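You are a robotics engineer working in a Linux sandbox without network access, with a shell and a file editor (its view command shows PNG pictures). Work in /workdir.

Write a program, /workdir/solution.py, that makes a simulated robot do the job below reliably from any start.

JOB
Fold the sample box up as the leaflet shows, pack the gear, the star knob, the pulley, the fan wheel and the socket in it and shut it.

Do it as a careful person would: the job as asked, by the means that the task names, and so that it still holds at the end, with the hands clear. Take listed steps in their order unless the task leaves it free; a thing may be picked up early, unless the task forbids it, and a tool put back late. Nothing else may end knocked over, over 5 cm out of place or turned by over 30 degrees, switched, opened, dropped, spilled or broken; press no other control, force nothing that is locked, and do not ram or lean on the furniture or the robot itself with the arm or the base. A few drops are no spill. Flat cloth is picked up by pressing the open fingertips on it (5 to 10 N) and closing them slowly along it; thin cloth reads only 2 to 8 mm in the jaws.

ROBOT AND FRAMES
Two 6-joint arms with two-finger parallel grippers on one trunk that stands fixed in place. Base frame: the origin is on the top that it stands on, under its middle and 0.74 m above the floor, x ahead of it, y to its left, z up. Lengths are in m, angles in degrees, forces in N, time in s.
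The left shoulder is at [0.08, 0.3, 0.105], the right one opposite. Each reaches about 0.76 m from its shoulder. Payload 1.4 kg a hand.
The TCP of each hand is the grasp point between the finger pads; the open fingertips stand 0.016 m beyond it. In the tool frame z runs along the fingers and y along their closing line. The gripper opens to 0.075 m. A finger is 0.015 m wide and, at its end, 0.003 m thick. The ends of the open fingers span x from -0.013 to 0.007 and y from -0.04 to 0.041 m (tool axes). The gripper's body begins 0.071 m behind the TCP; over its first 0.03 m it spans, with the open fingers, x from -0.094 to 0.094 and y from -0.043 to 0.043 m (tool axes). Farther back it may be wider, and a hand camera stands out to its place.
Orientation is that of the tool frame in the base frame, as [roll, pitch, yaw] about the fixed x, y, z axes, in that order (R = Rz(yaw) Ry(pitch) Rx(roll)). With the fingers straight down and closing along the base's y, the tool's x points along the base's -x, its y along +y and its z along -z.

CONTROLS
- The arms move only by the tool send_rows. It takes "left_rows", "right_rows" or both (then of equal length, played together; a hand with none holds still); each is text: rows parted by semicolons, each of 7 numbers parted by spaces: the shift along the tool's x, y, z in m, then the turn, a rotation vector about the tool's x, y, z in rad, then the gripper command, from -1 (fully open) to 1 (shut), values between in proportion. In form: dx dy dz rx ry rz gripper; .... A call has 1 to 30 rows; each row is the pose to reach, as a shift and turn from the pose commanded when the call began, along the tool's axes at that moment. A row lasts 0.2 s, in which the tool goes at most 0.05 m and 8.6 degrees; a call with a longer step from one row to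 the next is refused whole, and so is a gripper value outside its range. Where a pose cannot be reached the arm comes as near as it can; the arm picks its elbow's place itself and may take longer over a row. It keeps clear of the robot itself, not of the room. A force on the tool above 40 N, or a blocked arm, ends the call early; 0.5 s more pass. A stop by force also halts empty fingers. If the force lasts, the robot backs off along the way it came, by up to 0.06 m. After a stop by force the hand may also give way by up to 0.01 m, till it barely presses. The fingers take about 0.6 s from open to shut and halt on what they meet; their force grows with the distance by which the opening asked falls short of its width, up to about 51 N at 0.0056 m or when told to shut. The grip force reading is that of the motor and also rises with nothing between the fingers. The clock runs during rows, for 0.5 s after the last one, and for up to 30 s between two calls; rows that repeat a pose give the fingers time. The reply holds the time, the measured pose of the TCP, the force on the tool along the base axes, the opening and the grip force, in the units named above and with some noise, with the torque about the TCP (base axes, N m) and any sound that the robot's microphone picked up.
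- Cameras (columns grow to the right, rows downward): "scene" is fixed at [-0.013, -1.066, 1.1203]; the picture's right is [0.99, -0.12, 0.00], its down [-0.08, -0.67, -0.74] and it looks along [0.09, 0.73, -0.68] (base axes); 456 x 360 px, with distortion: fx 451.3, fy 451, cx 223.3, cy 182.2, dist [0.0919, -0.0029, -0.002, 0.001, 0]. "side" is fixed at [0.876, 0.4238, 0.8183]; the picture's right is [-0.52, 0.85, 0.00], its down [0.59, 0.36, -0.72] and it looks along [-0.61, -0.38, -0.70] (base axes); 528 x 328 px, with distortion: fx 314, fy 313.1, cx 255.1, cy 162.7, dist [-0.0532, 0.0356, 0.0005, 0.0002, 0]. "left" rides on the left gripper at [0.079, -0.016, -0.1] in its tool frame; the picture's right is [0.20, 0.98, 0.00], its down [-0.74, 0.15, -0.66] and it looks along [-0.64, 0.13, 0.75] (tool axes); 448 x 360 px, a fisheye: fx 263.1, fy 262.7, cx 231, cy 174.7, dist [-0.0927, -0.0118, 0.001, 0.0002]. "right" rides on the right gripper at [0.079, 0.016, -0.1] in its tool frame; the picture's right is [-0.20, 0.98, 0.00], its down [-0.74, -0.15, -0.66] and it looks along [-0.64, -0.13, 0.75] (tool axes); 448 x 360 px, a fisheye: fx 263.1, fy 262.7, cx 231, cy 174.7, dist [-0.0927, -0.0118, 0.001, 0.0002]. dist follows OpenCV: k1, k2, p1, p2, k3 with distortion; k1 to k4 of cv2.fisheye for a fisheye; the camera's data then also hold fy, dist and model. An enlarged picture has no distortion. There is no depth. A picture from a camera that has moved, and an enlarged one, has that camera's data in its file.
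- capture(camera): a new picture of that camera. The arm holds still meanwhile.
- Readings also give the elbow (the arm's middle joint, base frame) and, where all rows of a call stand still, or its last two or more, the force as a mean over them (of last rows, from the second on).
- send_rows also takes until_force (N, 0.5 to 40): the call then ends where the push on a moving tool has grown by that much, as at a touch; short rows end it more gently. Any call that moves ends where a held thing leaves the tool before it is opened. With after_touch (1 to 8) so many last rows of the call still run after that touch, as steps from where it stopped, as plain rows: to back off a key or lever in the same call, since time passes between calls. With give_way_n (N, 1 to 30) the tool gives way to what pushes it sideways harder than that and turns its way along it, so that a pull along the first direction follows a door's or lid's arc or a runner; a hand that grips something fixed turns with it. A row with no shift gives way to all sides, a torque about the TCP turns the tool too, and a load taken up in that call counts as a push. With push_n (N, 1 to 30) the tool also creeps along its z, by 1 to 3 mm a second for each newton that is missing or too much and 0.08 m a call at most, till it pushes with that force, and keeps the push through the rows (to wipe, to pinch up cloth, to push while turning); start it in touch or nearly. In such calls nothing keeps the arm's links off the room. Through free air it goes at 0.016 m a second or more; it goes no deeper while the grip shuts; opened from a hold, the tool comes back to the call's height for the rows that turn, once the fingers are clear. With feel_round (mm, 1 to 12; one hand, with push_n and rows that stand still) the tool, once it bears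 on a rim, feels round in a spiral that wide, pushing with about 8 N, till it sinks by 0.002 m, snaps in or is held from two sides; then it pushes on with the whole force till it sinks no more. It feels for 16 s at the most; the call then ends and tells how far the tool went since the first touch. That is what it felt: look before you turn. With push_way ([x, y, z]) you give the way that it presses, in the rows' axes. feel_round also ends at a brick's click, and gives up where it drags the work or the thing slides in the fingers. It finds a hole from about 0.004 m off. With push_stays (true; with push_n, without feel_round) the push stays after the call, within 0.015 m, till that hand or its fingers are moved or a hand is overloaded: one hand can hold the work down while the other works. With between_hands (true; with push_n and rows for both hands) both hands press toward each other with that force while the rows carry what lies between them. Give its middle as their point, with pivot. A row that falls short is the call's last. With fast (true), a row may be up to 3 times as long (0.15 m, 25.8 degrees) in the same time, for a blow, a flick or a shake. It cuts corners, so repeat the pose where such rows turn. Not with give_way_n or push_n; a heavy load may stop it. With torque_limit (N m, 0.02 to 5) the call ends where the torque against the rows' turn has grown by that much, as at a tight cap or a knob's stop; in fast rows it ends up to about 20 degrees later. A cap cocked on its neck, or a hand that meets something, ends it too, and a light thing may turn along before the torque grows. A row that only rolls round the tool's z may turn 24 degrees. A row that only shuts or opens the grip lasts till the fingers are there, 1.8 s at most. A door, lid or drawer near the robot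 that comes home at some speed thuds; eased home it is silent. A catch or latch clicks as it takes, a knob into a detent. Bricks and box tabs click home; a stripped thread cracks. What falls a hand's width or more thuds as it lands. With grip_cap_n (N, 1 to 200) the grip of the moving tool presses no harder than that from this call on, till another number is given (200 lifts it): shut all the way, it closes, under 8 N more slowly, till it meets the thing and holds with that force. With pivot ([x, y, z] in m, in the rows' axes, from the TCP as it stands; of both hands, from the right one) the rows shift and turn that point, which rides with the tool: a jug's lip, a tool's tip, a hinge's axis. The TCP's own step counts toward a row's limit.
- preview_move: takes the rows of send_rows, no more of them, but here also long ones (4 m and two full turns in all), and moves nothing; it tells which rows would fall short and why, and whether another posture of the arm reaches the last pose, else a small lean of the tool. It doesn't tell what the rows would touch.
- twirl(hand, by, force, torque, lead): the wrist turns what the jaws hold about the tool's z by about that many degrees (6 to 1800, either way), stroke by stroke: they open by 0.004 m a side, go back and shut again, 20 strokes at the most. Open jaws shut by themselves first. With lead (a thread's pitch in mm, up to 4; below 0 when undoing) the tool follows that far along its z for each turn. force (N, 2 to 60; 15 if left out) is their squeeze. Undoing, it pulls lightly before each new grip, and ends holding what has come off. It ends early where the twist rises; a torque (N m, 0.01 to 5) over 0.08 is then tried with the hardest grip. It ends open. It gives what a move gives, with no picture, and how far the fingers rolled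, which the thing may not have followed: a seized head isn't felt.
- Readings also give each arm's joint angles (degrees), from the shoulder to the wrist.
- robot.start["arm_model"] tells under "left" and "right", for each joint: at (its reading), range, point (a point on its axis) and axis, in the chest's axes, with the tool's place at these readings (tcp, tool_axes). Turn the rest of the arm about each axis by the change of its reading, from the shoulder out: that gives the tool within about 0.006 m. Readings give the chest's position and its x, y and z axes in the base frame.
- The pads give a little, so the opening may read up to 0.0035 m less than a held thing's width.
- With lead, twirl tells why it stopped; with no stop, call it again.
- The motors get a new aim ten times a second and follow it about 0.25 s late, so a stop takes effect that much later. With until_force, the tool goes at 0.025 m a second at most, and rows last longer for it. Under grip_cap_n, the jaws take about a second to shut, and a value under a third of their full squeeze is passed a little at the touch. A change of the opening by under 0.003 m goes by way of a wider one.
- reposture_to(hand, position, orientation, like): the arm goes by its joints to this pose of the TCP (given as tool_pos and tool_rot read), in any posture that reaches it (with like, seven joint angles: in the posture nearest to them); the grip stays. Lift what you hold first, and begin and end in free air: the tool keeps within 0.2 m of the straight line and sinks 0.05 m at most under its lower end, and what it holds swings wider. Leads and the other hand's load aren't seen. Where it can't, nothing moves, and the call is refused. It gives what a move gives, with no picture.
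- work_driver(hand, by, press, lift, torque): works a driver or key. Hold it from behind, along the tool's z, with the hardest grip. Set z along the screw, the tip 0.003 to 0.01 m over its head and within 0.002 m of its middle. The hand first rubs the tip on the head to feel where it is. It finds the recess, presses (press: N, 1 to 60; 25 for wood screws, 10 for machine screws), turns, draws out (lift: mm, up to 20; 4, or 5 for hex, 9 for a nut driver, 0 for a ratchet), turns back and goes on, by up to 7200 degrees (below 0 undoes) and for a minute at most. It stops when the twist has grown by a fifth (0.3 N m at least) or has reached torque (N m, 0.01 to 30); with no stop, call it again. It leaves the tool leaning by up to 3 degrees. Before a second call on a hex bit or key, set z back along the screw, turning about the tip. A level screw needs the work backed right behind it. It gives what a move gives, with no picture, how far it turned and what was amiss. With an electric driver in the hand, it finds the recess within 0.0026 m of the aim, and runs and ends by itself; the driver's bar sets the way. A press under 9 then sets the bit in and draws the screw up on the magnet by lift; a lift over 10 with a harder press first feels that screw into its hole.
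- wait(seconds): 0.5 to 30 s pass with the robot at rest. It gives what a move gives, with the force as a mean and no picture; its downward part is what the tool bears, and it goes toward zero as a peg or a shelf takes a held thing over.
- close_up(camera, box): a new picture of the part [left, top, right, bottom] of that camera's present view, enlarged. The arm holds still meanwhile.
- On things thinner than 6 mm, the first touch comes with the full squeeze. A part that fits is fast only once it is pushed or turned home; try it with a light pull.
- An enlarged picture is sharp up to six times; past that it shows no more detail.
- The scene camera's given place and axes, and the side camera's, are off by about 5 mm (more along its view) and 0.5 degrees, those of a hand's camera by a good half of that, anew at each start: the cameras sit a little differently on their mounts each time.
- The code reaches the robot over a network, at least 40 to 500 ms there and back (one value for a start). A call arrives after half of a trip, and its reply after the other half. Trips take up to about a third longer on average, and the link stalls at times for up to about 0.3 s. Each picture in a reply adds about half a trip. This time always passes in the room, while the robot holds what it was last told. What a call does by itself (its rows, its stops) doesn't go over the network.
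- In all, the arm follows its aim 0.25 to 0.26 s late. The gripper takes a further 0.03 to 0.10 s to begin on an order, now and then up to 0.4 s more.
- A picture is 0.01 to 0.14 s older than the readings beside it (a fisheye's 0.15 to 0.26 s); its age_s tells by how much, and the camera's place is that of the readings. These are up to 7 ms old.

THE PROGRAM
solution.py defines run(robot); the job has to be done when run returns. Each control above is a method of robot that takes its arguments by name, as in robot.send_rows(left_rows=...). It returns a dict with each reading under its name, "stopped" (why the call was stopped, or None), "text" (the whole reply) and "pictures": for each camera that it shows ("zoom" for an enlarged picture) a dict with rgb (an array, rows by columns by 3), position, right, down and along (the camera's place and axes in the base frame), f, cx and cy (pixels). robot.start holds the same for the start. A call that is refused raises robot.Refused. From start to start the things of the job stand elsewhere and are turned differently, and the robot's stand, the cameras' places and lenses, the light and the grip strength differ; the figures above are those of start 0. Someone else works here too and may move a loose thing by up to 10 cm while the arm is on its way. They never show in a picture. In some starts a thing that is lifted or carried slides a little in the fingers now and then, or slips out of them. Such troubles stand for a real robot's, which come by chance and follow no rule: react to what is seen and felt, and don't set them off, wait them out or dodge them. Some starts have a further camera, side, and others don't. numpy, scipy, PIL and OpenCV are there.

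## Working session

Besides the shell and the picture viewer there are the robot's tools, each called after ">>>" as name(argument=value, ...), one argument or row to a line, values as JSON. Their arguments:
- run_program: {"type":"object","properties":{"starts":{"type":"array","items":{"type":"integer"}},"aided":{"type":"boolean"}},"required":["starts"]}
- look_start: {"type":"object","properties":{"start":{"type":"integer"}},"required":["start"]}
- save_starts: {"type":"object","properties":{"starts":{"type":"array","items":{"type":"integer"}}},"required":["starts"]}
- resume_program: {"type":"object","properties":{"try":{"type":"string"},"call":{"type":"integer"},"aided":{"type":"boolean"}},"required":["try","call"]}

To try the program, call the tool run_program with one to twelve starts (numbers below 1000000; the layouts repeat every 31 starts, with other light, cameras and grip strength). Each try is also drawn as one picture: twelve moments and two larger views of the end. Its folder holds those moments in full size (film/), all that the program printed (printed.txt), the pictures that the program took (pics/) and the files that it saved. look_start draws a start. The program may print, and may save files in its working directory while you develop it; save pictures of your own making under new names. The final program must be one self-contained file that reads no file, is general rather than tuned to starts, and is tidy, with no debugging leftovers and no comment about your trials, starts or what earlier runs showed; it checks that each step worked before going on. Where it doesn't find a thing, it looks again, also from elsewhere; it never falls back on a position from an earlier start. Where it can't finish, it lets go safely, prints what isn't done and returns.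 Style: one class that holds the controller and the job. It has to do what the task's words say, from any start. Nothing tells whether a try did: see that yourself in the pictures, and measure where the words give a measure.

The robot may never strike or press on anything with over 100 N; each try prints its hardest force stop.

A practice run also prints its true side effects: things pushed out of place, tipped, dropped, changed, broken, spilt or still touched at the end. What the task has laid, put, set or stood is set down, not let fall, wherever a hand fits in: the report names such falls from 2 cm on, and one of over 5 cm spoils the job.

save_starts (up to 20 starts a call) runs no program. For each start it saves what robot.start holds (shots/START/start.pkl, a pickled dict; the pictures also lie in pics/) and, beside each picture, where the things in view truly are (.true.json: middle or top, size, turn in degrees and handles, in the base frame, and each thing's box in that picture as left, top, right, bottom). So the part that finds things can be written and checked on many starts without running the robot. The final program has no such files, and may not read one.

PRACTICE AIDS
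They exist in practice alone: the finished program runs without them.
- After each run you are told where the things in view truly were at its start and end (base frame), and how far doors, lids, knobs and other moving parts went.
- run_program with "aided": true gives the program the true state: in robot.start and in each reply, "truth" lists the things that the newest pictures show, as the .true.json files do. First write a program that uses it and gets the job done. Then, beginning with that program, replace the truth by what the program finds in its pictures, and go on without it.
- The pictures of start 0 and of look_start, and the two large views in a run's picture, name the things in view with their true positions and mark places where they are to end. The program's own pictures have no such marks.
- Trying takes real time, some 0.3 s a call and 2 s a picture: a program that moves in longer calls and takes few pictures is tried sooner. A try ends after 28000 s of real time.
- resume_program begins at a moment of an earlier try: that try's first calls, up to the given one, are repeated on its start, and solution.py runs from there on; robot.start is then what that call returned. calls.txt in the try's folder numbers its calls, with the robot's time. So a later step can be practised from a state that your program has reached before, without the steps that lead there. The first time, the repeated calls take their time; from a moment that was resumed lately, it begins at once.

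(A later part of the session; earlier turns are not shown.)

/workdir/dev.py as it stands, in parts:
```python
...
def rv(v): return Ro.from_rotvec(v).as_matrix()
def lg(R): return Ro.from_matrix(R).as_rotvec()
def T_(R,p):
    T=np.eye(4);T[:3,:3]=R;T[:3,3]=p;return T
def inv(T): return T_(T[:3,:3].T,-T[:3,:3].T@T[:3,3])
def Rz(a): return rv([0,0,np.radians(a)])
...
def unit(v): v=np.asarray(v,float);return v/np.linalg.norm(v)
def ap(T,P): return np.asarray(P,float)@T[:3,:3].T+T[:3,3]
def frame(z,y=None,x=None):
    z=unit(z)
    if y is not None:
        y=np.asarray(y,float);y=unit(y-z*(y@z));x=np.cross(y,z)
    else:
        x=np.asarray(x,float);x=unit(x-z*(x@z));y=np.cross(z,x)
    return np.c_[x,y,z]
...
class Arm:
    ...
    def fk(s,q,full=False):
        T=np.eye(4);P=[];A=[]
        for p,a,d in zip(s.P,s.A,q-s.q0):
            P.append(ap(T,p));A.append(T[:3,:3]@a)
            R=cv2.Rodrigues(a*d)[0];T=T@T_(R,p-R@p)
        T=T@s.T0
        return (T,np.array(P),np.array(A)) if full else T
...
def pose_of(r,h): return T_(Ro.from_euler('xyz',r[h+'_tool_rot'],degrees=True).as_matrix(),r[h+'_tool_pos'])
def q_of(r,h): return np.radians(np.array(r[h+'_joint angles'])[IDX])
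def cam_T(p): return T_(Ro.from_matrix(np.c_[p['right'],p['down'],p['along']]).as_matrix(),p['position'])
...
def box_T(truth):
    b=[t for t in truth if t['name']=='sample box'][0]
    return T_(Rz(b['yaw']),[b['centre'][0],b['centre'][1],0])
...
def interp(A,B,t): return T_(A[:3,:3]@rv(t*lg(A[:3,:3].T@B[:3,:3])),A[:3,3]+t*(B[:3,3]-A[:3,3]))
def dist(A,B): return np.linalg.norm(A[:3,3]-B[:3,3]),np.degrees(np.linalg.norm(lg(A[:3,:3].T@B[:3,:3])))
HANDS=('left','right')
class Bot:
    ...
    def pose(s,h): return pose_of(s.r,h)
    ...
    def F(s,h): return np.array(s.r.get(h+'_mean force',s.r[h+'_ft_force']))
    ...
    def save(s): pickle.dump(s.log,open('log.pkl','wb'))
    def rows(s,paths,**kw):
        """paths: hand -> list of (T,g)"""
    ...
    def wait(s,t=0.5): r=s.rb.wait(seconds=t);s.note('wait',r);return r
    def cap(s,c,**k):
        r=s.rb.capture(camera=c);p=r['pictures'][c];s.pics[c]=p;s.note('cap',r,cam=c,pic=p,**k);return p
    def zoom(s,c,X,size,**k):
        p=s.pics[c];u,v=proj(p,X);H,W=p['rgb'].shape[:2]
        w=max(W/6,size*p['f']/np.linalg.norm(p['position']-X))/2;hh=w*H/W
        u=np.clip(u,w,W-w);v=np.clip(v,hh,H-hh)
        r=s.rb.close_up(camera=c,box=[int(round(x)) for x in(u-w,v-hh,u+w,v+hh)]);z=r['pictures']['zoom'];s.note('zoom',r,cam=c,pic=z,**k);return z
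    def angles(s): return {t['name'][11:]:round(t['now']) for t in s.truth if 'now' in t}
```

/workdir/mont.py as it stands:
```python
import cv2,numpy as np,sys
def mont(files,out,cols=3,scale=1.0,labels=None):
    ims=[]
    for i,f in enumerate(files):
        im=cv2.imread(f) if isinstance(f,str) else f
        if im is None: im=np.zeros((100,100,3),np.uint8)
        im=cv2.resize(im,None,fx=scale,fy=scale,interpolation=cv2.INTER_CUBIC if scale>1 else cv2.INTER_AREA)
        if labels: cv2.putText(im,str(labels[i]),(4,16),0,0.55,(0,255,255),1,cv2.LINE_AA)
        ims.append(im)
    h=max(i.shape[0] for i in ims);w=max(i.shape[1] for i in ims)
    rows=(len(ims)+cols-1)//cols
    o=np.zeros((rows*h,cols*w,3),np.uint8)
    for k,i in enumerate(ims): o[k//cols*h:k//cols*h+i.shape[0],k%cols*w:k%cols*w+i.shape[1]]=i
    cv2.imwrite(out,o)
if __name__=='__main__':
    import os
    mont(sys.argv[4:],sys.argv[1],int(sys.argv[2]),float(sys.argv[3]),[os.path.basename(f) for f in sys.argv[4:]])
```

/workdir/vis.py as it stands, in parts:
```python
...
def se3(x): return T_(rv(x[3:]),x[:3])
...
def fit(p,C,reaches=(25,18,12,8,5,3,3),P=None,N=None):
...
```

View /workdir/v/a.png

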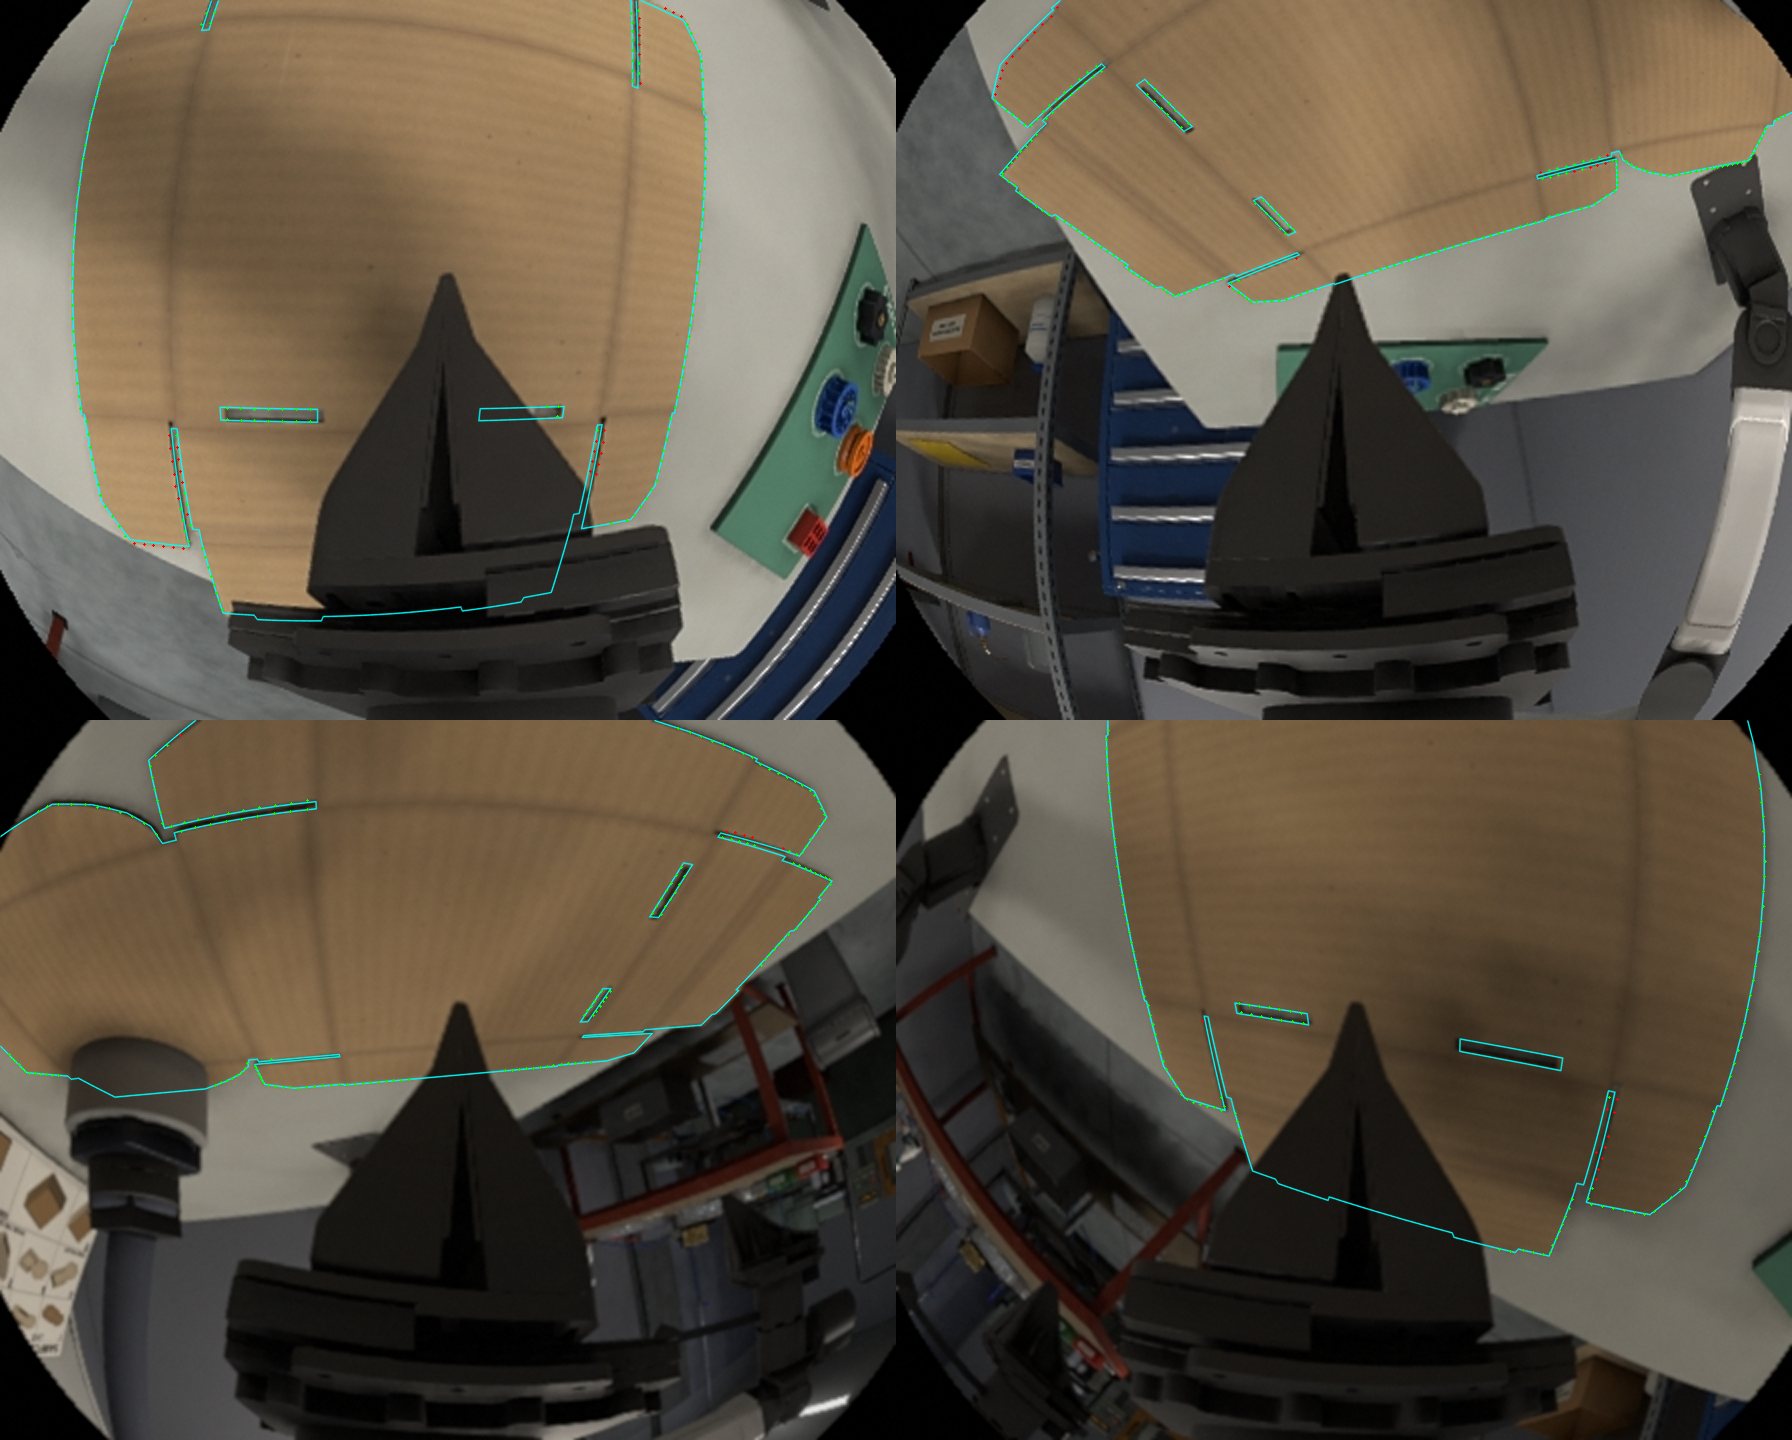

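```bash
cd /workdir; cat > t3.py <<'E'
from vis import *
from scipy.optimize import least_squares
res=pickle.load(open('cal1.pkl','rb'));s=pickle.load(open('shots/1/start.pkl','rb'))
B=T_(Rz(70),[.224,.011,0])
arms={h:Arm(s['arm_model'][h],np.array(s['chest position'])) for h in HANDS}
M0={}
for h in HANDS:
    D=[(l,C,i) for l,C,i in res if l['cam']==h]
    A=np.concatenate([np.c_[pose_of(l['r'],h)[:3,:3],np.eye(3)] for l,_,_ in D]);y=np.concatenate([l['pic']['position']-pose_of(l['r'],h)[:3,3] for l,_,_ in D])
    x=np.linalg.lstsq(A,y,rcond=None)[0];print(h,x*1e3,np.std(A@x-y)*1e3)
    Rs=[pose_of(l['r'],h)[:3,:3].T@cam_T(l['pic'])[:3,:3] for l,_,_ in D];Rm=Ro.from_matrix(Rs).mean().as_matrix()
    print(np.degrees([lg(Rm.T@R) for R in Rs]).round(2).T)
    M0[h]=T_(Rm,x[:3])
    print('fk-read',np.array([(arms[h].fk(q_of(l['r'],h))-pose_of(l['r'],h))[:3,3]*1e3 for l,_,_ in D]).round(1).T)
def torque(a,q):
    T,P,A=a.fk(q,True)
    ms=[(1.3,(P[1]+P[2])/2,1),(1.0,(P[2]+P[3])/2,2),(.45,P[3],3),(.4,P[4],4),(.8,ap(T,[-.04,0,-.09]),5)]
    return np.array([sum(m*np.cross(c-P[j],[0,0,-9.81])@A[j] for m,c,k in ms if k>=j) for j in range(6)])
def model(x,h,l,mode):
    o=0 if h=='left' else 24;q=q_of(l['r'],h);a=arms[h];tq=l.setdefault('tq',torque(a,q))
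    dq=x[o:o+6].copy()
    if 'c' in mode: dq=dq+x[o+6:o+12]*tq
    if 's' in mode: dq=dq+x[o+18:o+24]*np.tanh(tq/.1)
    return pose_of(l['r'],h)@inv(a.fk(q))@a.fk(q+dq)@M0[h]@se3(x[o+12:o+18])
for mode in ('','c','cs'):
    def f(x,show=False):
        Bx=B@se3([x[48],x[49],0,0,0,x[50]]);out=[]
        for l,C,i in res:
            Tm=model(x,l['cam'],l,mode);Tt=Bx@inv(C)
            tip=inv(M0[l['cam']])[:3,3]
            out.append(np.r_[(ap(Tm,tip)-ap(Tt,tip))*1e3,lg(Tm[:3,:3].T@Tt[:3,:3])*200])
        if show: return np.array(out)
        pr=np.tile(np.r_[[.04]*6,[.01]*6,[.003]*3,[.006]*3,[.005]*6],2)
        return np.r_[np.ravel(out),.4*x/np.r_[pr,.001,.001,.01]]
    r=least_squares(f,np.zeros(51));x=r.x
    print(mode,'rms',np.sqrt((f(x,True)**2).mean(0)))
    for o in(0,24): print(' off',np.degrees(x[o:o+6]).round(2),'c',np.degrees(x[o+6:o+12]).round(2),'mount',(x[o+12:o+15]*1e3).round(1),np.degrees(x[o+15:o+18]).round(2),'s',np.degrees(x[o+18:o+24]).round(2))
    print(x[48:])
print(f(x,True).round(1).T)
E
python3 t3.py
```

```text
left [ 78.7247 -16.3495 -99.8462  -0.5803  -1.3944   0.3104] 0.16004348543961544
[[ 0.05  0.09 -0.08 -0.01 -0.05  0.06 -0.11 -0.04  0.04 -0.01 -0.02  0.08]
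 [-0.03  0.02 -0.02  0.01 -0.01  0.01 -0.08  0.02  0.04  0.05  0.04 -0.04]
 [ 0.02  0.01  0.01  0.05  0.01  0.03 -0.09 -0.01 -0.03  0.02  0.04 -0.04]]
fk-read [[ 0.6 -0.2  0.  -0.1  0.1  0.3 -0.3  0.3  0.6  0.4  0.4  0.3]
 [-0.1  0.3 -0.   0.3 -0.1  0.1  0.2 -0.3  0.1 -0.  -0.1 -0.4]
 [-0.3 -0.3 -0.4 -0.1  0.3  0.1  0.2 -0.  -0.   0.2 -0.3  0.4]]
right [  78.6938   16.261  -100.4561    0.5183   -0.2398   -0.2905] 0.1644650238682857
[[ 0.03  0.02  0.04 -0.04  0.03 -0.03  0.03 -0.04  0.05  0.   -0.05 -0.06]
 [ 0.01 -0.04 -0.01  0.01 -0.02 -0.03  0.04 -0.06  0.07  0.02  0.02 -0.  ]
 [ 0.04  0.02 -0.08  0.02 -0.02 -0.02  0.07 -0.02  0.01  0.01 -0.01 -0.02]]
fk-read [[ 0.2  0.1  0.7  0.5  0.5 -0.1  0.3  0.2  0.6  0.2  0.2  0. ]
 [-0.2 -0.2  0.2 -0.   0.5  0.  -0.1  0.2 -0.2  0.3  0.3  0.4]
 [ 0.2  0.   0.6 -0.1  0.5 -0.1 -0.3  0.2 -0.2  0.2 -0.1  0.4]]
 rms [0.7477 0.7484 0.9108 0.644  0.9537 0.3341]
 off [ 0.22  0.12  0.07 -0.38  2.18  1.73] c [-0.  0.  0. -0.  0. -0.] mount [ 0.3 -1.9  0.4] [0.   0.31 0.21] s [ 0. -0. -0. -0.  0. -0.]
 off [ 0.38  0.01  0.08 -1.26  0.29 -2.35] c [-0. -0. -0. -0.  0.  0.] mount [ 2.9 -1.2  0.1] [-0.29  0.24  0.03] s [-0. -0.  0. -0. -0. -0.]
[ 0.0015 -0.0031  0.0125]
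c rms [0.6786 0.6043 0.7787 0.5876 0.9767 0.404 ]
 off [ 0.12  0.22 -0.04 -0.33  2.15  1.65] c [ 0.   -0.01 -0.02  0.56  0.06 -0.04] mount [ 0.5 -2.5  1. ] [-0.01  0.34  0.23] s [-0.  0. -0. -0.  0. -0.]
 off [ 0.35  0.15 -2.33 -1.04  0.22 -2.39] c [ 0.   -0.01  0.4  -0.3   0.43 -0.19] mount [ 2.6 -1.3  0.4] [-0.28  0.21  0.01] s [-0.  0.  0. -0.  0.  0.]
[ 0.0018 -0.0035  0.0129]
cs rms [0.6502 0.6112 0.7848 0.6089 0.9451 0.393 ]
 off [ 0.13  0.23 -0.18 -0.44  2.1   1.65] c [ 0.   -0.01  0.    0.41 -0.32 -0.03] mount [ 0.6 -2.6  1. ] [-0.01  0.36  0.25] s [ 0.    0.   -0.    0.2   0.14 -0.08]
 off [ 0.35  0.11 -2.32 -0.99  0.21 -2.39] c [-0.   -0.01  0.41 -0.25  0.24 -0.11] mount [ 2.6 -1.2  0.4] [-0.28  0.21  0.02] s [ 0.    0.   -0.04 -0.1   0.07 -0.27]
[ 0.0017 -0.0035  0.0128]
[[-0.4  0.1 -0.3 -0.3  0.5  0.5  1.  -1.3  0.4  0.1 -0.7  0.8 -0.5 -0.4  0.1  0.3 -0.6 -1.2  0.3  1.5  0.1 -0.   0.1  0.7]
 [-1.   1.1  0.4 -0.  -0.5  0.2 -0.6 -1.4  1.5  0.   0.  -0.3  0.8  0.5 -0.1  0.4 -0.1 -0.1  0.4 -0.4 -0.2 -0.3 -0.1 -0.1]
 [-0.3  0.8 -0.5  0.8 -0.9 -0.4 -1.   2.2 -0.4 -1.   0.1  1.   0.9  0.4  0.1  0.3 -0.4 -0.2 -0.2 -1.3  0.9 -0.5 -0.2  0.2]
 [-0.3  0.2  0.7 -0.7  1.   0.4  0.5  1.  -0.3 -0.6 -0.9 -1.2  0.6  0.3 -0.  -0.1  1.1 -0.4 -0.6 -0.4 -0.4 -0.3 -0.1  0.2]
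 [-1.8  1.6 -0.7 -0.   0.4  0.4 -0.3 -0.6  2.3 -2.4  0.6  0.6 -0.5  0.4  0.6  0.  -0.6  0.6 -0.8  0.3  0.1  0.3  0.1 -0.4]
 [-0.4  0.6  0.1 -0.   0.4 -0.  -0.1 -1.   0.5 -0.2  0.4 -0.3 -0.4  0.2  0.1 -0.3 -0.2  0.2  0.2  0.5 -0.6 -0.1  0.6 -0.1]]
```

```bash
cd /workdir
cat > kin.py <<'E'
from dev import *
LIM=np.radians([[-148,173],[-88,118],[2,175],[-88,88],[2,178],[-118,118]])
def rx(a): c,s=np.cos(a),np.sin(a);return np.array([[1,0,0],[0,c,-s],[0,s,c]])
def ry(a): c,s=np.cos(a),np.sin(a);return np.array([[c,0,s],[0,1,0],[-s,0,c]])
def rz(a): c,s=np.cos(a),np.sin(a);return np.array([[c,-s,0],[s,c,0],[0,0,1]])
R0=np.diag([-1.,1,-1]);WR=np.array([-.0441,0,-.1663]);UP=.264;FORE=np.hypot(.245,.06);BEND=np.arctan2(.06,.245);SH=(.02,.1052);HAND=.074
SG={'left':1,'right':-1}
def fk(h,q,full=False):
    s=SG[h];Z=rz(-s*q[0]);base=np.array([.06,.3*s,0]);phi=q[1]+q[2]+q[3]
    S=np.array([SH[0],0,SH[1]]);a=q[1]+q[2]-BEND
    E=S+UP*np.array([np.sin(q[1]),0,np.cos(q[1])]);K=E+FORE*np.array([np.sin(a),0,np.cos(a)]);W=K+HAND*np.array([np.sin(phi),0,np.cos(phi)])
    Rw=Z@ry(phi-np.pi);R=Rw@rx(s*(q[4]-np.pi/2))@rz(s*q[5])@R0
    T=T_(R,base+Z@W-R@WR)
    return (T,base+np.array([S,E,K,W])@Z.T,Rw) if full else T
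def ik(h,T):
    """returns q, margin to limits (rad; <0 unreachable)"""
    s=SG[h];W=ap(T,WR)-[.06,.3*s,0];az=np.arctan2(W[1],W[0]);r=np.hypot(W[0],W[1])
    M=rz(-az)@T[:3,:3]@R0
    t=np.arctan2(M[0,2],M[2,2]);b=-np.arcsin(np.clip(M[1,2],-1,1));c=np.arctan2(M[1,0],M[1,1])
    phi=t+np.pi
    if phi>1.6*np.pi: phi-=2*np.pi
    k=np.array([r-HAND*np.sin(phi)-SH[0],W[2]-HAND*np.cos(phi)-SH[1]]);d=np.linalg.norm(k)
    ce=(d*d-UP**2-FORE**2)/(2*UP*FORE);e=np.arccos(np.clip(ce,-1,1))
    q2=np.arctan2(k[0],k[1])-np.arctan2(FORE*np.sin(e),UP+FORE*np.cos(e));q3=e+BEND
    q=np.array([-s*az,q2,q3,phi-q2-q3,np.pi/2+s*b,s*c])
    return q,min((q-LIM[:,0]).min(),(LIM[:,1]-q).min(),(0.97-abs(ce))*3)
if __name__=='__main__':
    L=pickle.load(open('runs/006_start1/log.pkl','rb'))
    for l in L[18::6]:
        for h in HANDS:
            T=pose_of(l['r'],h);q,m=ik(h,T);print(np.degrees(q-q_of(l['r'],h)).round(2),dist(fk(h,q),T))
E
python3 kin.py | tail -6
cat > bot.py <<'E'
from vis import *
from kin import *
from scipy.optimize import least_squares
import os
MOUNT={h:T_(Ro.from_matrix(np.c_[[.2042*s,.9789,0],[-.7387,.1530*s,-.6565],[-.6428,.1340*s,.7543]]).as_matrix(),[.0787,-.0163*s,-.1]) for h,s in SG.items()}
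TIP=.016
def wg(w): return 1-2*w/.075
class Bot2(Bot):
    def __init__(s,robot,prev=None,n=None):
        Bot.__init__(s,robot);s.dq={h:np.zeros(6) for h in HANDS};s.M=dict(MOUNT)
        if prev:
            L=pickle.load(open(f'/workdir/runs/{prev}/log.pkl','rb'));l=[l for l in L if l['n']==n][0]
            s.__dict__.update(l['state']);s.cmd=l['cmd'];s.n=n;s.r=l['r'];s.log=[]
            for c in('scene','side'):
                s.pics[c]=s.fixed[c]
        else: s.B=box_T(s.truth);s.fixed={c:s.pics[c] for c in('scene','side') if c in s.pics}
    def note(s,kind,r,**k):
        Bot.note(s,kind,r,**k);s.log[-1]['state']={a:(dict(getattr(s,a)) if isinstance(getattr(s,a),dict) else getattr(s,a)) for a in('dq','M','B','g','fixed')}
    def true(s,h,T=None): return fk(h,ik(h,s.pose(h) if T is None else T)[0]+s.dq[h])
    def toread(s,h,G):
        q,m=ik(h,G);q=q-s.dq[h]
        if min((q-LIM[:,0]).min(),(LIM[:,1]-q).min())<0: print('  LIMIT',h,np.degrees(q).round())
        return fk(h,q)
    def here(s,h,cmd=False):
        """tip pose in box frame"""
        return inv(s.B)@s.true(h,s.cmd[h] if cmd else None)@T_(np.eye(3),[0,0,TIP])
    def world(s,T): return s.B@T@T_(np.eye(3),[0,0,-TIP])
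    def path(s,h,Ts,g=None,v=0.02,w=6.5,hold=0):
        out=[];A=s.here(h,True);g0=s.g[h]
        for B in (Ts if isinstance(Ts,list) else [Ts]):
            g1=g0 if g is None else g
            if isinstance(B,tuple): B,g1=B
            d,a=dist(A,B);n=max(1,int(np.ceil(max(d/v,a/w))))
            out+=[(s.toread(h,s.world(interp(A,B,(i+1)/n))),g0+(g1-g0)*((i+1)/n if g is None else 1)) for i in range(n)];A=B;g0=g1
        return out+[out[-1]]*hold
    def go(s,h,Ts,g=None,v=0.02,w=6.5,hold=0,**kw): return s.rows({h:s.path(h,Ts,g,v,w,hold)},**kw)
    def jpath(s,h,G,g=None):
        q0=ik(h,s.cmd[h])[0];q1,m=ik(h,G)
        if m<0: print('IK FAIL',h,np.degrees(q1).round())
        g=s.g[h] if g is None else g
        for n in range(1,200):
            P=[fk(h,q0+(q1-q0)*i/n) for i in range(n+1)]
            if all(dist(A,B)[0]<0.045 and dist(A,B)[1]<8 for A,B in zip(P,P[1:])): break
        return [(T,g) for T in P[1:]]
    def jgo(s,h,T,g=None): return s.rows({h:s.jpath(h,s.toread(h,s.world(T)),g)})
    def say(s,h,txt=''):
        T=s.here(h);C=s.here(h,True)
        print(s.n,txt,h[0],'at',(T[:3,3]*1e3).round(1),'lag',((C[:3,3]-T[:3,3])*1e3).round(1),'F',(s.B[:3,:3].T@s.F(h)).round(1),'w %.1f'%(s.r[h+'_width']*1e3))
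    def state(s):
        b=[t for t in s.truth if t['name']=='sample box']
        o=''
        if b: b=b[0];o='box %s yaw %.0f tilt %s'%((ap(inv(s.B),b['centre'])*1e3).round(),b['yaw'],b['tilt'])
        return o+' '+' '.join('%s=%d'%(''.join(w[0] for w in k.split()),v) for k,v in sorted(s.angles().items()))
    def shot(s,X=(0,0,.03),size=.4,c='scene',txt=''):
        s.zoom(c,ap(s.B,X),size);print(s.n,txt,'t=%.0f'%s.r['time'],s.state())
    def calibrate(s):
        obs=[];home={h:s.cmd[h] for h in HANDS}
        for h in HANDS:
            base=np.array([.06,.3*SG[h],0]);tgt=ap(s.B,[0,-.02,0]);rad=unit(tgt-base);tan=np.cross([0,0,1],rad)
            for lean,side,roll,d in((.1,-.5,-80,.12),(.0,0,-30,.09),(.5,.0,10,.1),(.1,.5,50,.12),(.0,0,95,.1)):
                R=frame(unit([0,0,-1]+rad*lean+tan*side*SG[h]),x=-rad)@Rz(roll*SG[h])
                G=T_(R,tgt-R@(np.array([.079,0,-.1])+unit([-.38,0,.92])*(.14+d)))
                if ik(h,G)[1]<.03: print('skip');continue
                P=s.jpath(h,G,1);s.rows({h:P+[P[-1]]*2});p=s.cap(h)
                C,info=fit(p,inv(s.pose(h)@MOUNT[h])@s.B);obs.append((h,ik(h,s.pose(h))[0],C,info['H']))
            s.rows({h:s.jpath(h,home[h],1)})
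        def f(x,show=False):
            Bx=s.B@se3([x[24],x[25],0,0,0,x[26]]);out=[]
            for h,q,C,H in obs:
                o=0 if h=='left' else 12
                E=inv(fk(h,q+x[o:o+6])@MOUNT[h]@se3(x[o+6:o+12]))@Bx@inv(C);e=np.r_[E[:3,3],lg(E[:3,:3])]
                W=np.linalg.cholesky(np.linalg.inv(np.linalg.inv(H)*4+np.diag([.0004**2]*3+[.003**2]*3)))
                out.append(e*1e3 if show else W.T@e)
            if show: return np.array(out)
            return np.r_[np.ravel(out),x/np.r_[np.tile(np.r_[.01,.01,.01,.035,.035,.035,[.002]*3,[.005]*3],2),.001,.001,.01]]
        x=least_squares(f,np.zeros(27)).x
        for h,o in(('left',0),('right',12)):
            s.dq[h]=x[o:o+6];s.M[h]=MOUNT[h]@se3(x[o+6:o+12]);print(h,np.degrees(s.dq[h]).round(2),(x[o+6:o+9]*1e3).round(1))
        s.B=s.B@se3([x[24],x[25],0,0,0,x[26]]);print(x[24:],f(x,True).std(0))
        s.wait()
def P(p,z=(0,0,-1),y=None,x=None): return T_(frame(z,y,x),np.array(p)/1000)
def tilt(az,t):
    "tool z leaning t deg from straight down, tip pointing to azimuth az (box frame)"
    a,t=np.radians(az),np.radians(t);return np.array([np.cos(a)*np.sin(t),np.sin(a)*np.sin(t),-np.cos(t)])
def hv(az): return np.array([np.cos(np.radians(az)),np.sin(np.radians(az)),0])
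def sh(T,d): return T_(T[:3,:3],T[:3,3]+np.array(d)/1000)
def loc(T,d): return T@T_(np.eye(3),np.array(d)/1000)
def about(T,p,axis,deg):
    R=rv(unit(axis)*np.radians(deg));p=np.array(p)/1000;return T_(R,p-R@p)@T
E
cat > solution.py <<'E'
import sys;sys.path.insert(0,'/workdir')
from bot import *
def run(robot):
    b=Bot2(robot)
    try:
        b.calibrate();print('cal done',b.n)
        L,R='left','right'
        # left: press on base
        H=P((30,0,0),tilt(200,25),x=hv(20))
        b.jgo(L,sh(H,(0,0,70)),1);b.go(L,sh(H,(0,0,12)))
        for z in (8,6,4,2,0,-2,-4,-6):
            b.go(L,sh(H,(0,0,z)),hold=1);b.say(L,'z%d'%z)
        # right: tip to table beside left side
        for x in (hv(90),hv(-90)):
            G=P((-140,0,0),tilt(0,30),x=x);print(np.degrees(ik(R,b.world(G))[0]).round())
        G=P((-140,0,0),tilt(0,30),x=hv(-90));s=np.sign(G[0,1])
        G=loc(G,(0,s*15,0))   # lower finger pad corner at the point
        b.jgo(R,sh(G,(0,0,70)),wg(.03));b.go(R,sh(G,(0,0,10)))
        for z in (6,4,3,2,1,0,-1,-2):
            b.go(R,sh(G,(0,0,z)),hold=1);b.say(R,'z%d'%z)
        b.cap(R);b.shot()
    finally: b.save()
E
```

```text
[-0.01  0.05  0.05 -0.08  0.01 -0.04] (np.float64(1.0385185452638061e-16), np.float64(6.733638846991021e-15))
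[-0.08  0.15 -0.11  0.06  0.   -0.08] (np.float64(1.0007415106216802e-16), np.float64(2.0130384362472153e-14))
[-0.03 -0.02  0.04  0.02  0.04 -0.  ] (np.float64(3.1031676915590914e-17), np.float64(2.866913247108436e-15))
[-0.08  0.05 -0.   -0.05  0.   -0.08] (np.float64(1.1102230246251565e-16), np.float64(3.737536498531615e-14))
[-0.02 -0.03  0.    0.03 -0.08 -0.07] (np.float64(7.97218214573518e-17), np.float64(1.1821223415635289e-14))
[-0.06  0.05 -0.   -0.05  0.   -0.06] (np.float64(1.1102230246251565e-16), np.float64(9.729355214236772e-15))
```

>>> run_program(
  starts=[1],
  aided=true,
)

```text
start 1: the program ran to its end; ended at 70 s after 45 calls; force stops 0; side effects: sample box is still touched; picture: runs/007_start1/film.png
truly, at the start (base frame, m): sample box middle [0.224, 0.011, 0.002], turned 70.0 degrees; gear middle [0.411, 0.369, 0.017], turned -142.0 degrees; sample box inside top [0.223, 0.011, 0.003], turned 70.0 degrees; star knob middle [0.348, 0.32, 0.017], turned -142.0 degrees; pulley middle [0.459, 0.308, 0.017], turned -142.0 degrees; fan wheel middle [0.396, 0.258, 0.017], turned -142.0 degrees; socket middle [0.507, 0.246, 0.017], turned -142.0 degrees; sample board middle [0.424, 0.288, 0.004], turned -142.0 degrees; sample box left front ear middle [0.283, -0.126, 0.002], turned to -0.0 degrees (shut 90.0, open 0.0); sample box right front ear middle [0.357, 0.079, 0.002], turned to -0.0 degrees (shut 90.0, open 0.0); sample box right side middle [0.261, 0.114, 0.002], turned to 0.0 degrees (shut 90.0, open 0.0); sample box inner wall middle [0.366, -0.04, 0.002], turned to 0.0 degrees (shut 90.0, open 0.0); sample box wall top middle [0.342, -0.032, 0.002], turned to -0.0 degrees (shut 90.0, open 0.0);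 sample box right back ear middle [0.169, 0.147, 0.002], turned to 0.0 degrees (shut 90.0, open 0.0); sample box front wall middle [0.318, -0.023, 0.002], turned to -0.0 degrees (shut 90.0, open 0.0); sample box left side middle [0.187, -0.092, 0.002], turned to 0.0 degrees (shut 90.0, open 0.0)
truly, at the end (base frame, m): sample box middle [0.224, 0.011, 0.002], turned 70.0 degrees; gear middle [0.411, 0.369, 0.017], turned -142.0 degrees; sample box inside top [0.223, 0.011, 0.003], turned 70.0 degrees; star knob middle [0.348, 0.32, 0.017], turned -142.0 degrees; pulley middle [0.459, 0.308, 0.017], turned -142.0 degrees; fan wheel middle [0.396, 0.258, 0.017], turned -142.0 degrees; socket middle [0.507, 0.246, 0.017], turned -142.0 degrees; sample box left side middle [0.187, -0.092, 0.002], turned to 0.0 degrees (shut 90.0, open 0.0); sample box right side middle [0.262, 0.113, 0.002], turned to 0.1 degrees (shut 90.0, open 0.0); sample box left back ear middle [0.095, -0.058, 0.002], turned to 0.0 degrees (shut 90.0, open 0.0); sample box back wall middle [0.131, 0.044, 0.002], turned to 0.1 degrees (shut 90.0, open 0.0); sample box front wall middle [0.318, -0.023, 0.002], turned to 0.0 degrees (shut 90.0, open 0.0); sample box left front ear middle [0.283, -0.127, 0.002], turned to -0.0 degrees (shut 90.0, open 0.0); sample box right back ear middle [0.169, 0.147, 0.002], turned to 0.1 degrees (shut 90.0, open 0.0); sample box right front ear middle [0.357, 0.078, 0.002], turned to 0.0 degrees (shut 90.0, open 0.0); sample box wall top middle [0.342, -0.032, 0.002], turned to -0.0 degrees (shut 90.0, open 0.0)
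truly, parts that move: sample box left front ear turns from 90 (shut) to 0 (open) degrees: -0 at the start, -0 to -0 on the way, -0 at the end; sample box right front ear turns from 90 (shut) to 0 (open) degrees: -0 at the start, -0 to -0 on the way, 0 at the end; sample box right side turns from 90 (shut) to 0 (open) degrees: 0 at the start, 0 to 0.1 on the way, 0.1 at the end; sample box inner wall turns from 90 (shut) to 0 (open) degrees: 0 at the start, 0 to 0 on the way, -0 at the end; sample box wall top turns from 90 (shut) to 0 (open) degrees: -0 at the start, -0 to -0 on the way, -0 at the end; sample box right back ear turns from 90 (shut) to 0 (open) degrees: 0 at the start, 0 to 0.1 on the way, 0.1 at the end; sample box front wall turns from 90 (shut) to 0 (open) degrees: -0 at the start, -0 to -0 on the way, 0 at the end; sample box left side turns from 90 (shut) to 0 (open) degrees: 0 at the start, 0 to 0 on the way, 0 at the end
left [ 0.33 -0.07  0.67 -0.84  2.11  1.19] [ 0.6 -0.  -0.2]
right [ 0.38 -0.33  0.73 -1.7   0.06 -1.67] [ 4.   1.3 -0.2]
[ 0.0008 -0.002   0.0022] [1.5982 0.873  1.4503 4.8188 5.4682 2.8096]
cal done 23
26 z8 l at [30.7  0.6  8.1] lag [-0.7 -0.6 -0.1] F [0.2 1.2 0.3] w 0.0
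27 z6 l at [30.3  0.2  6.9] lag [-0.3 -0.2 -0.9] F [-0.4  0.6  1. ] w 0.0
28 z4 l at [30.4 -0.3  4.4] lag [-0.4  0.3 -0.4] F [0.8 1.5 0.9] w 0.0
29 z2 l at [30.6 -0.4  3.9] lag [-0.6  0.4 -1.9] F [-0.1 -1.4  8.2] w 0.0
30 z0 l at [30.8 -0.2  3.3] lag [-0.8  0.2 -3.3] F [ 1.3  0.3 13.6] w 0.0
31 z-2 l at [30.6  0.1  3. ] lag [-0.6 -0.1 -5. ] F [ 2.2  3.3 15.8] w 0.0
32 z-4 l at [30.3  0.4  2.4] lag [-0.3 -0.4 -6.4] F [ 3.5  2.7 22.3] w 0.0
33 z-6 l at [30.6  0.9  1. ] lag [-0.6 -0.9 -7. ] F [ 3.5  3.7 23.7] w 0.0
[ 31. -28. 158.  26.  72.  55.]
[ 67. -43. 164.  28.  88. -93.]
36 z6 r at [-127.9    0.1   13.1] lag [ 0.9 -0.1  0.4] F [-1.7  1.8 -0.1] w 29.9
37 z4 r at [-127.8    0.2   11.8] lag [ 0.8 -0.2 -0.3] F [-0.   0.3  1.1] w 29.9
38 z3 r at [-127.1   -0.1   11.1] lag [ 0.1  0.1 -0.6] F [-0.2  1.   1.1] w 29.9
39 z2 r at [-127.7   -0.5    9.7] lag [ 0.6  0.5 -0.2] F [0.8 1.9 0.4] w 29.9
40 z1 r at [-127.4   -0.1    9. ] lag [ 0.4  0.1 -0.5] F [-0.2 -0.1  0.6] w 29.9
41 z0 r at [-127.5    0.2    7.1] lag [ 0.5 -0.2  0.4] F [-1.  -0.9  2.4] w 29.9
42 z-1 r at [-127.6    0.3    7.1] lag [ 0.5 -0.3 -0.6] F [-0.5  0.5  2.2] w 29.9
43 z-2 r at [-128.3    0.5    6.2] lag [ 1.3 -0.5 -0.7] F [-3.7 -0.1  9.9] w 29.9
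45  t=69 box [-1.  2.  2.] yaw 70 tilt 0 bw=0 fw=0 lbe=0 lfe=0 ls=0 rbe=0 rfe=0 rs=0 wt=0
```

```bash
cd /workdir; cat > solution.py <<'E'
import sys;sys.path.insert(0,'/workdir')
from bot import *
def run(robot):
    b=Bot2(robot,'007_start1',43)
    try:
        L,R='left','right'
        G=P((-140,0,0),tilt(0,30),x=hv(-90));s=np.sign(G[0,1])
        G=loc(G,(0,s*15,0))
        for x in (2,4,6,8,10,12,13):
            b.go(R,sh(G,(x,0,-.5)),hold=1);b.say(R,'x%d'%x)
        b.shot((-130,0,0*1)*np.array(.001),.15)
        for z in (2,4,7,10,14):
            b.go(R,sh(G,(13+z*z/90,0,z)),hold=1);b.say(R,'z%d'%z)
            if z in(4,14): b.shot((-.13,0,0),.15)
        b.cap(R)
    finally: b.save()
E
```

```text
(no output)
```

>>> resume_program(
  try="007_start1",
  call=43,
  aided=true,
)

```text
start 1: the program ran to its end; ended at 83 s after 16 calls; force stops 0; side effects: sample box is still touched; picture: runs/008_start1/film.png
truly, at the start (base frame, m): sample box middle [0.224, 0.011, 0.002], turned 70.0 degrees; gear middle [0.411, 0.369, 0.017], turned -142.0 degrees; sample box inside top [0.223, 0.011, 0.003], turned 70.0 degrees; star knob middle [0.348, 0.32, 0.017], turned -142.0 degrees; pulley middle [0.459, 0.308, 0.017], turned -142.0 degrees; fan wheel middle [0.396, 0.258, 0.017], turned -142.0 degrees; socket middle [0.507, 0.246, 0.017], turned -142.0 degrees; sample board middle [0.424, 0.288, 0.004], turned -142.0 degrees; sample box left front ear middle [0.283, -0.126, 0.002], turned to -0.0 degrees (shut 90.0, open 0.0); sample box right front ear middle [0.357, 0.079, 0.002], turned to -0.0 degrees (shut 90.0, open 0.0); sample box right side middle [0.261, 0.114, 0.002], turned to 0.0 degrees (shut 90.0,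 open 0.0); sample box inner wall middle [0.366, -0.04, 0.002], turned to 0.0 degrees (shut 90.0, open 0.0); sample box wall top middle [0.342, -0.032, 0.002], turned to -0.0 degrees (shut 90.0, open 0.0); sample box right back ear middle [0.169, 0.147, 0.002], turned to 0.0 degrees (shut 90.0, open 0.0); sample box front wall middle [0.318, -0.023, 0.002], turned to -0.0 degrees (shut 90.0, open 0.0); sample box left side middle [0.187, -0.092, 0.002], turned to 0.0 degrees (shut 90.0, open 0.0)
truly, at the end (base frame, m): sample box middle [0.224, 0.01, 0.002], turned 70.0 degrees; gear middle [0.411, 0.369, 0.017], turned -142.0 degrees; sample box inside top [0.223, 0.011, 0.003], turned 70.0 degrees; star knob middle [0.348, 0.32, 0.017], turned -142.0 degrees; pulley middle [0.459, 0.308, 0.017], turned -142.0 degrees; fan wheel middle [0.396, 0.258, 0.017], turned -142.0 degrees; socket middle [0.507, 0.246, 0.017], turned -142.0 degrees; sample box left side middle [0.187, -0.092, 0.002], turned to 0.0 degrees (shut 90.0, open 0.0); sample box right side middle [0.262, 0.113, 0.002], turned to 0.1 degrees (shut 90.0, open 0.0); sample box left back ear middle [0.095, -0.058, 0.002], turned to 0.0 degrees (shut 90.0, open 0.0); sample box back wall middle [0.131, 0.044, 0.002], turned to 0.1 degrees (shut 90.0, open 0.0); sample box front wall middle [0.318, -0.024, 0.002], turned to 0.0 degrees (shut 90.0, open 0.0); sample box left front ear middle [0.283, -0.127, 0.002], turned to -0.0 degrees (shut 90.0, open 0.0); sample box right back ear middle [0.169, 0.146, 0.002], turned to 0.1 degrees (shut 90.0, open 0.0); sample box right front ear middle [0.357, 0.078, 0.002], turned to 0.0 degrees (shut 90.0, open 0.0); sample box wall top middle [0.342, -0.032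, 0.002], turned to -0.0 degrees (shut 90.0, open 0.0)
truly, parts that move: sample box left front ear turns from 90 (shut) to 0 (open) degrees: -0 at the start, -0 to -0 on the way, -0 at the end; sample box right front ear turns from 90 (shut) to 0 (open) degrees: -0 at the start, -0 to -0 on the way, 0 at the end; sample box right side turns from 90 (shut) to 0 (open) degrees: 0 at the start, 0 to 0.1 on the way, 0.1 at the end; sample box inner wall turns from 90 (shut) to 0 (open) degrees: 0 at the start, 0 to 0 on the way, -0 at the end; sample box wall top turns from 90 (shut) to 0 (open) degrees: -0 at the start, -0 to -0 on the way, -0 at the end; sample box right back ear turns from 90 (shut) to 0 (open) degrees: 0 at the start, 0 to 0.1 on the way, 0.1 at the end; sample box front wall turns from 90 (shut) to 0 (open) degrees: -0 at the start, -0 to -0 on the way, 0 at the end; sample box left side turns from 90 (shut) to 0 (open) degrees: 0 at the start, 0 to 0 on the way, 0 at the end
44 x2 r at [-127.7    0.2    6.2] lag [ 2.6 -0.2  0.8] F [-5.2  1.   5.2] w 30.4
45 x4 r at [-127.8    0.1    5.6] lag [ 4.8 -0.1  1.4] F [-6.7  1.   6.8] w 30.4
46 x6 r at [-128.2    0.3    4.6] lag [ 7.1 -0.3  2.4] F [-8.8  2.5 12.7] w 30.4
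47 x8 r at [-128.3    0.1    4.3] lag [ 9.3 -0.1  2.7] F [-12.9   2.6  18.7] w 30.4
48 x10 r at [-128.1   -0.1    3.8] lag [11.1  0.1  3.2] F [-16.9   6.8  25.6] w 30.5
49 x12 r at [-128.     0.1    3.7] lag [13.  -0.1  3.3] F [-16.9   4.9  26. ] w 30.5
50 x13 r at [-127.9   -0.1    3.5] lag [13.9  0.1  3.5] F [-22.4   6.4  32.4] w 30.3
51  t=76 box [-2.  2.  2.] yaw 70 tilt 0 bw=0 fw=0 lbe=0 lfe=0 ls=0 rbe=0 rfe=0 rs=0 wt=0
52 z2 r at [-127.7   -0.1    4. ] lag [13.8  0.1  5.5] F [-10.4   5.6  17.5] w 30.2
53 z4 r at [-127.2   -0.2    5.7] lag [13.4  0.2  5.8] F [-8.3  1.6  8.5] w 30.2
54  t=78 box [-2.  2.  2.] yaw 70 tilt 0 bw=0 fw=0 lbe=0 lfe=0 ls=0 rbe=0 rfe=0 rs=0 wt=0
55 z7 r at [-117.3   -0.3   11.9] lag [3.8 0.3 2.6] F [ 0.3 -0.2 -1.1] w 30.0
56 z10 r at [-113.6   -0.    17.2] lag [0.7 0.  0.3] F [ 1.   1.  -1.7] w 30.0
57 z14 r at [-112.2   -0.2   21.4] lag [0.3 0.2 0.1] F [-1.6  0.5 -1. ] w 30.0
58  t=82 box [-2.  2.  2.] yaw 70 tilt 0 bw=0 fw=0 lbe=0 lfe=0 ls=0 rbe=0 rfe=0 rs=0 wt=0
```

```bash
cd /workdir; ls runs/008_start1/pics; python3 mont.py v/a.png 3 1.2 runs/008_start1/pics/*zoom.png $(ls runs/007_start1/pics/*right.png | tail -1) $(ls runs/008_start1/pics/*right.png | tail -1) runs/007_start1/pics/*zoom.png
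```

```text
064_zoom.json
064_zoom.png
067_zoom.json
067_zoom.png
072_zoom.json
072_zoom.png
073_right.json
073_right.png
```

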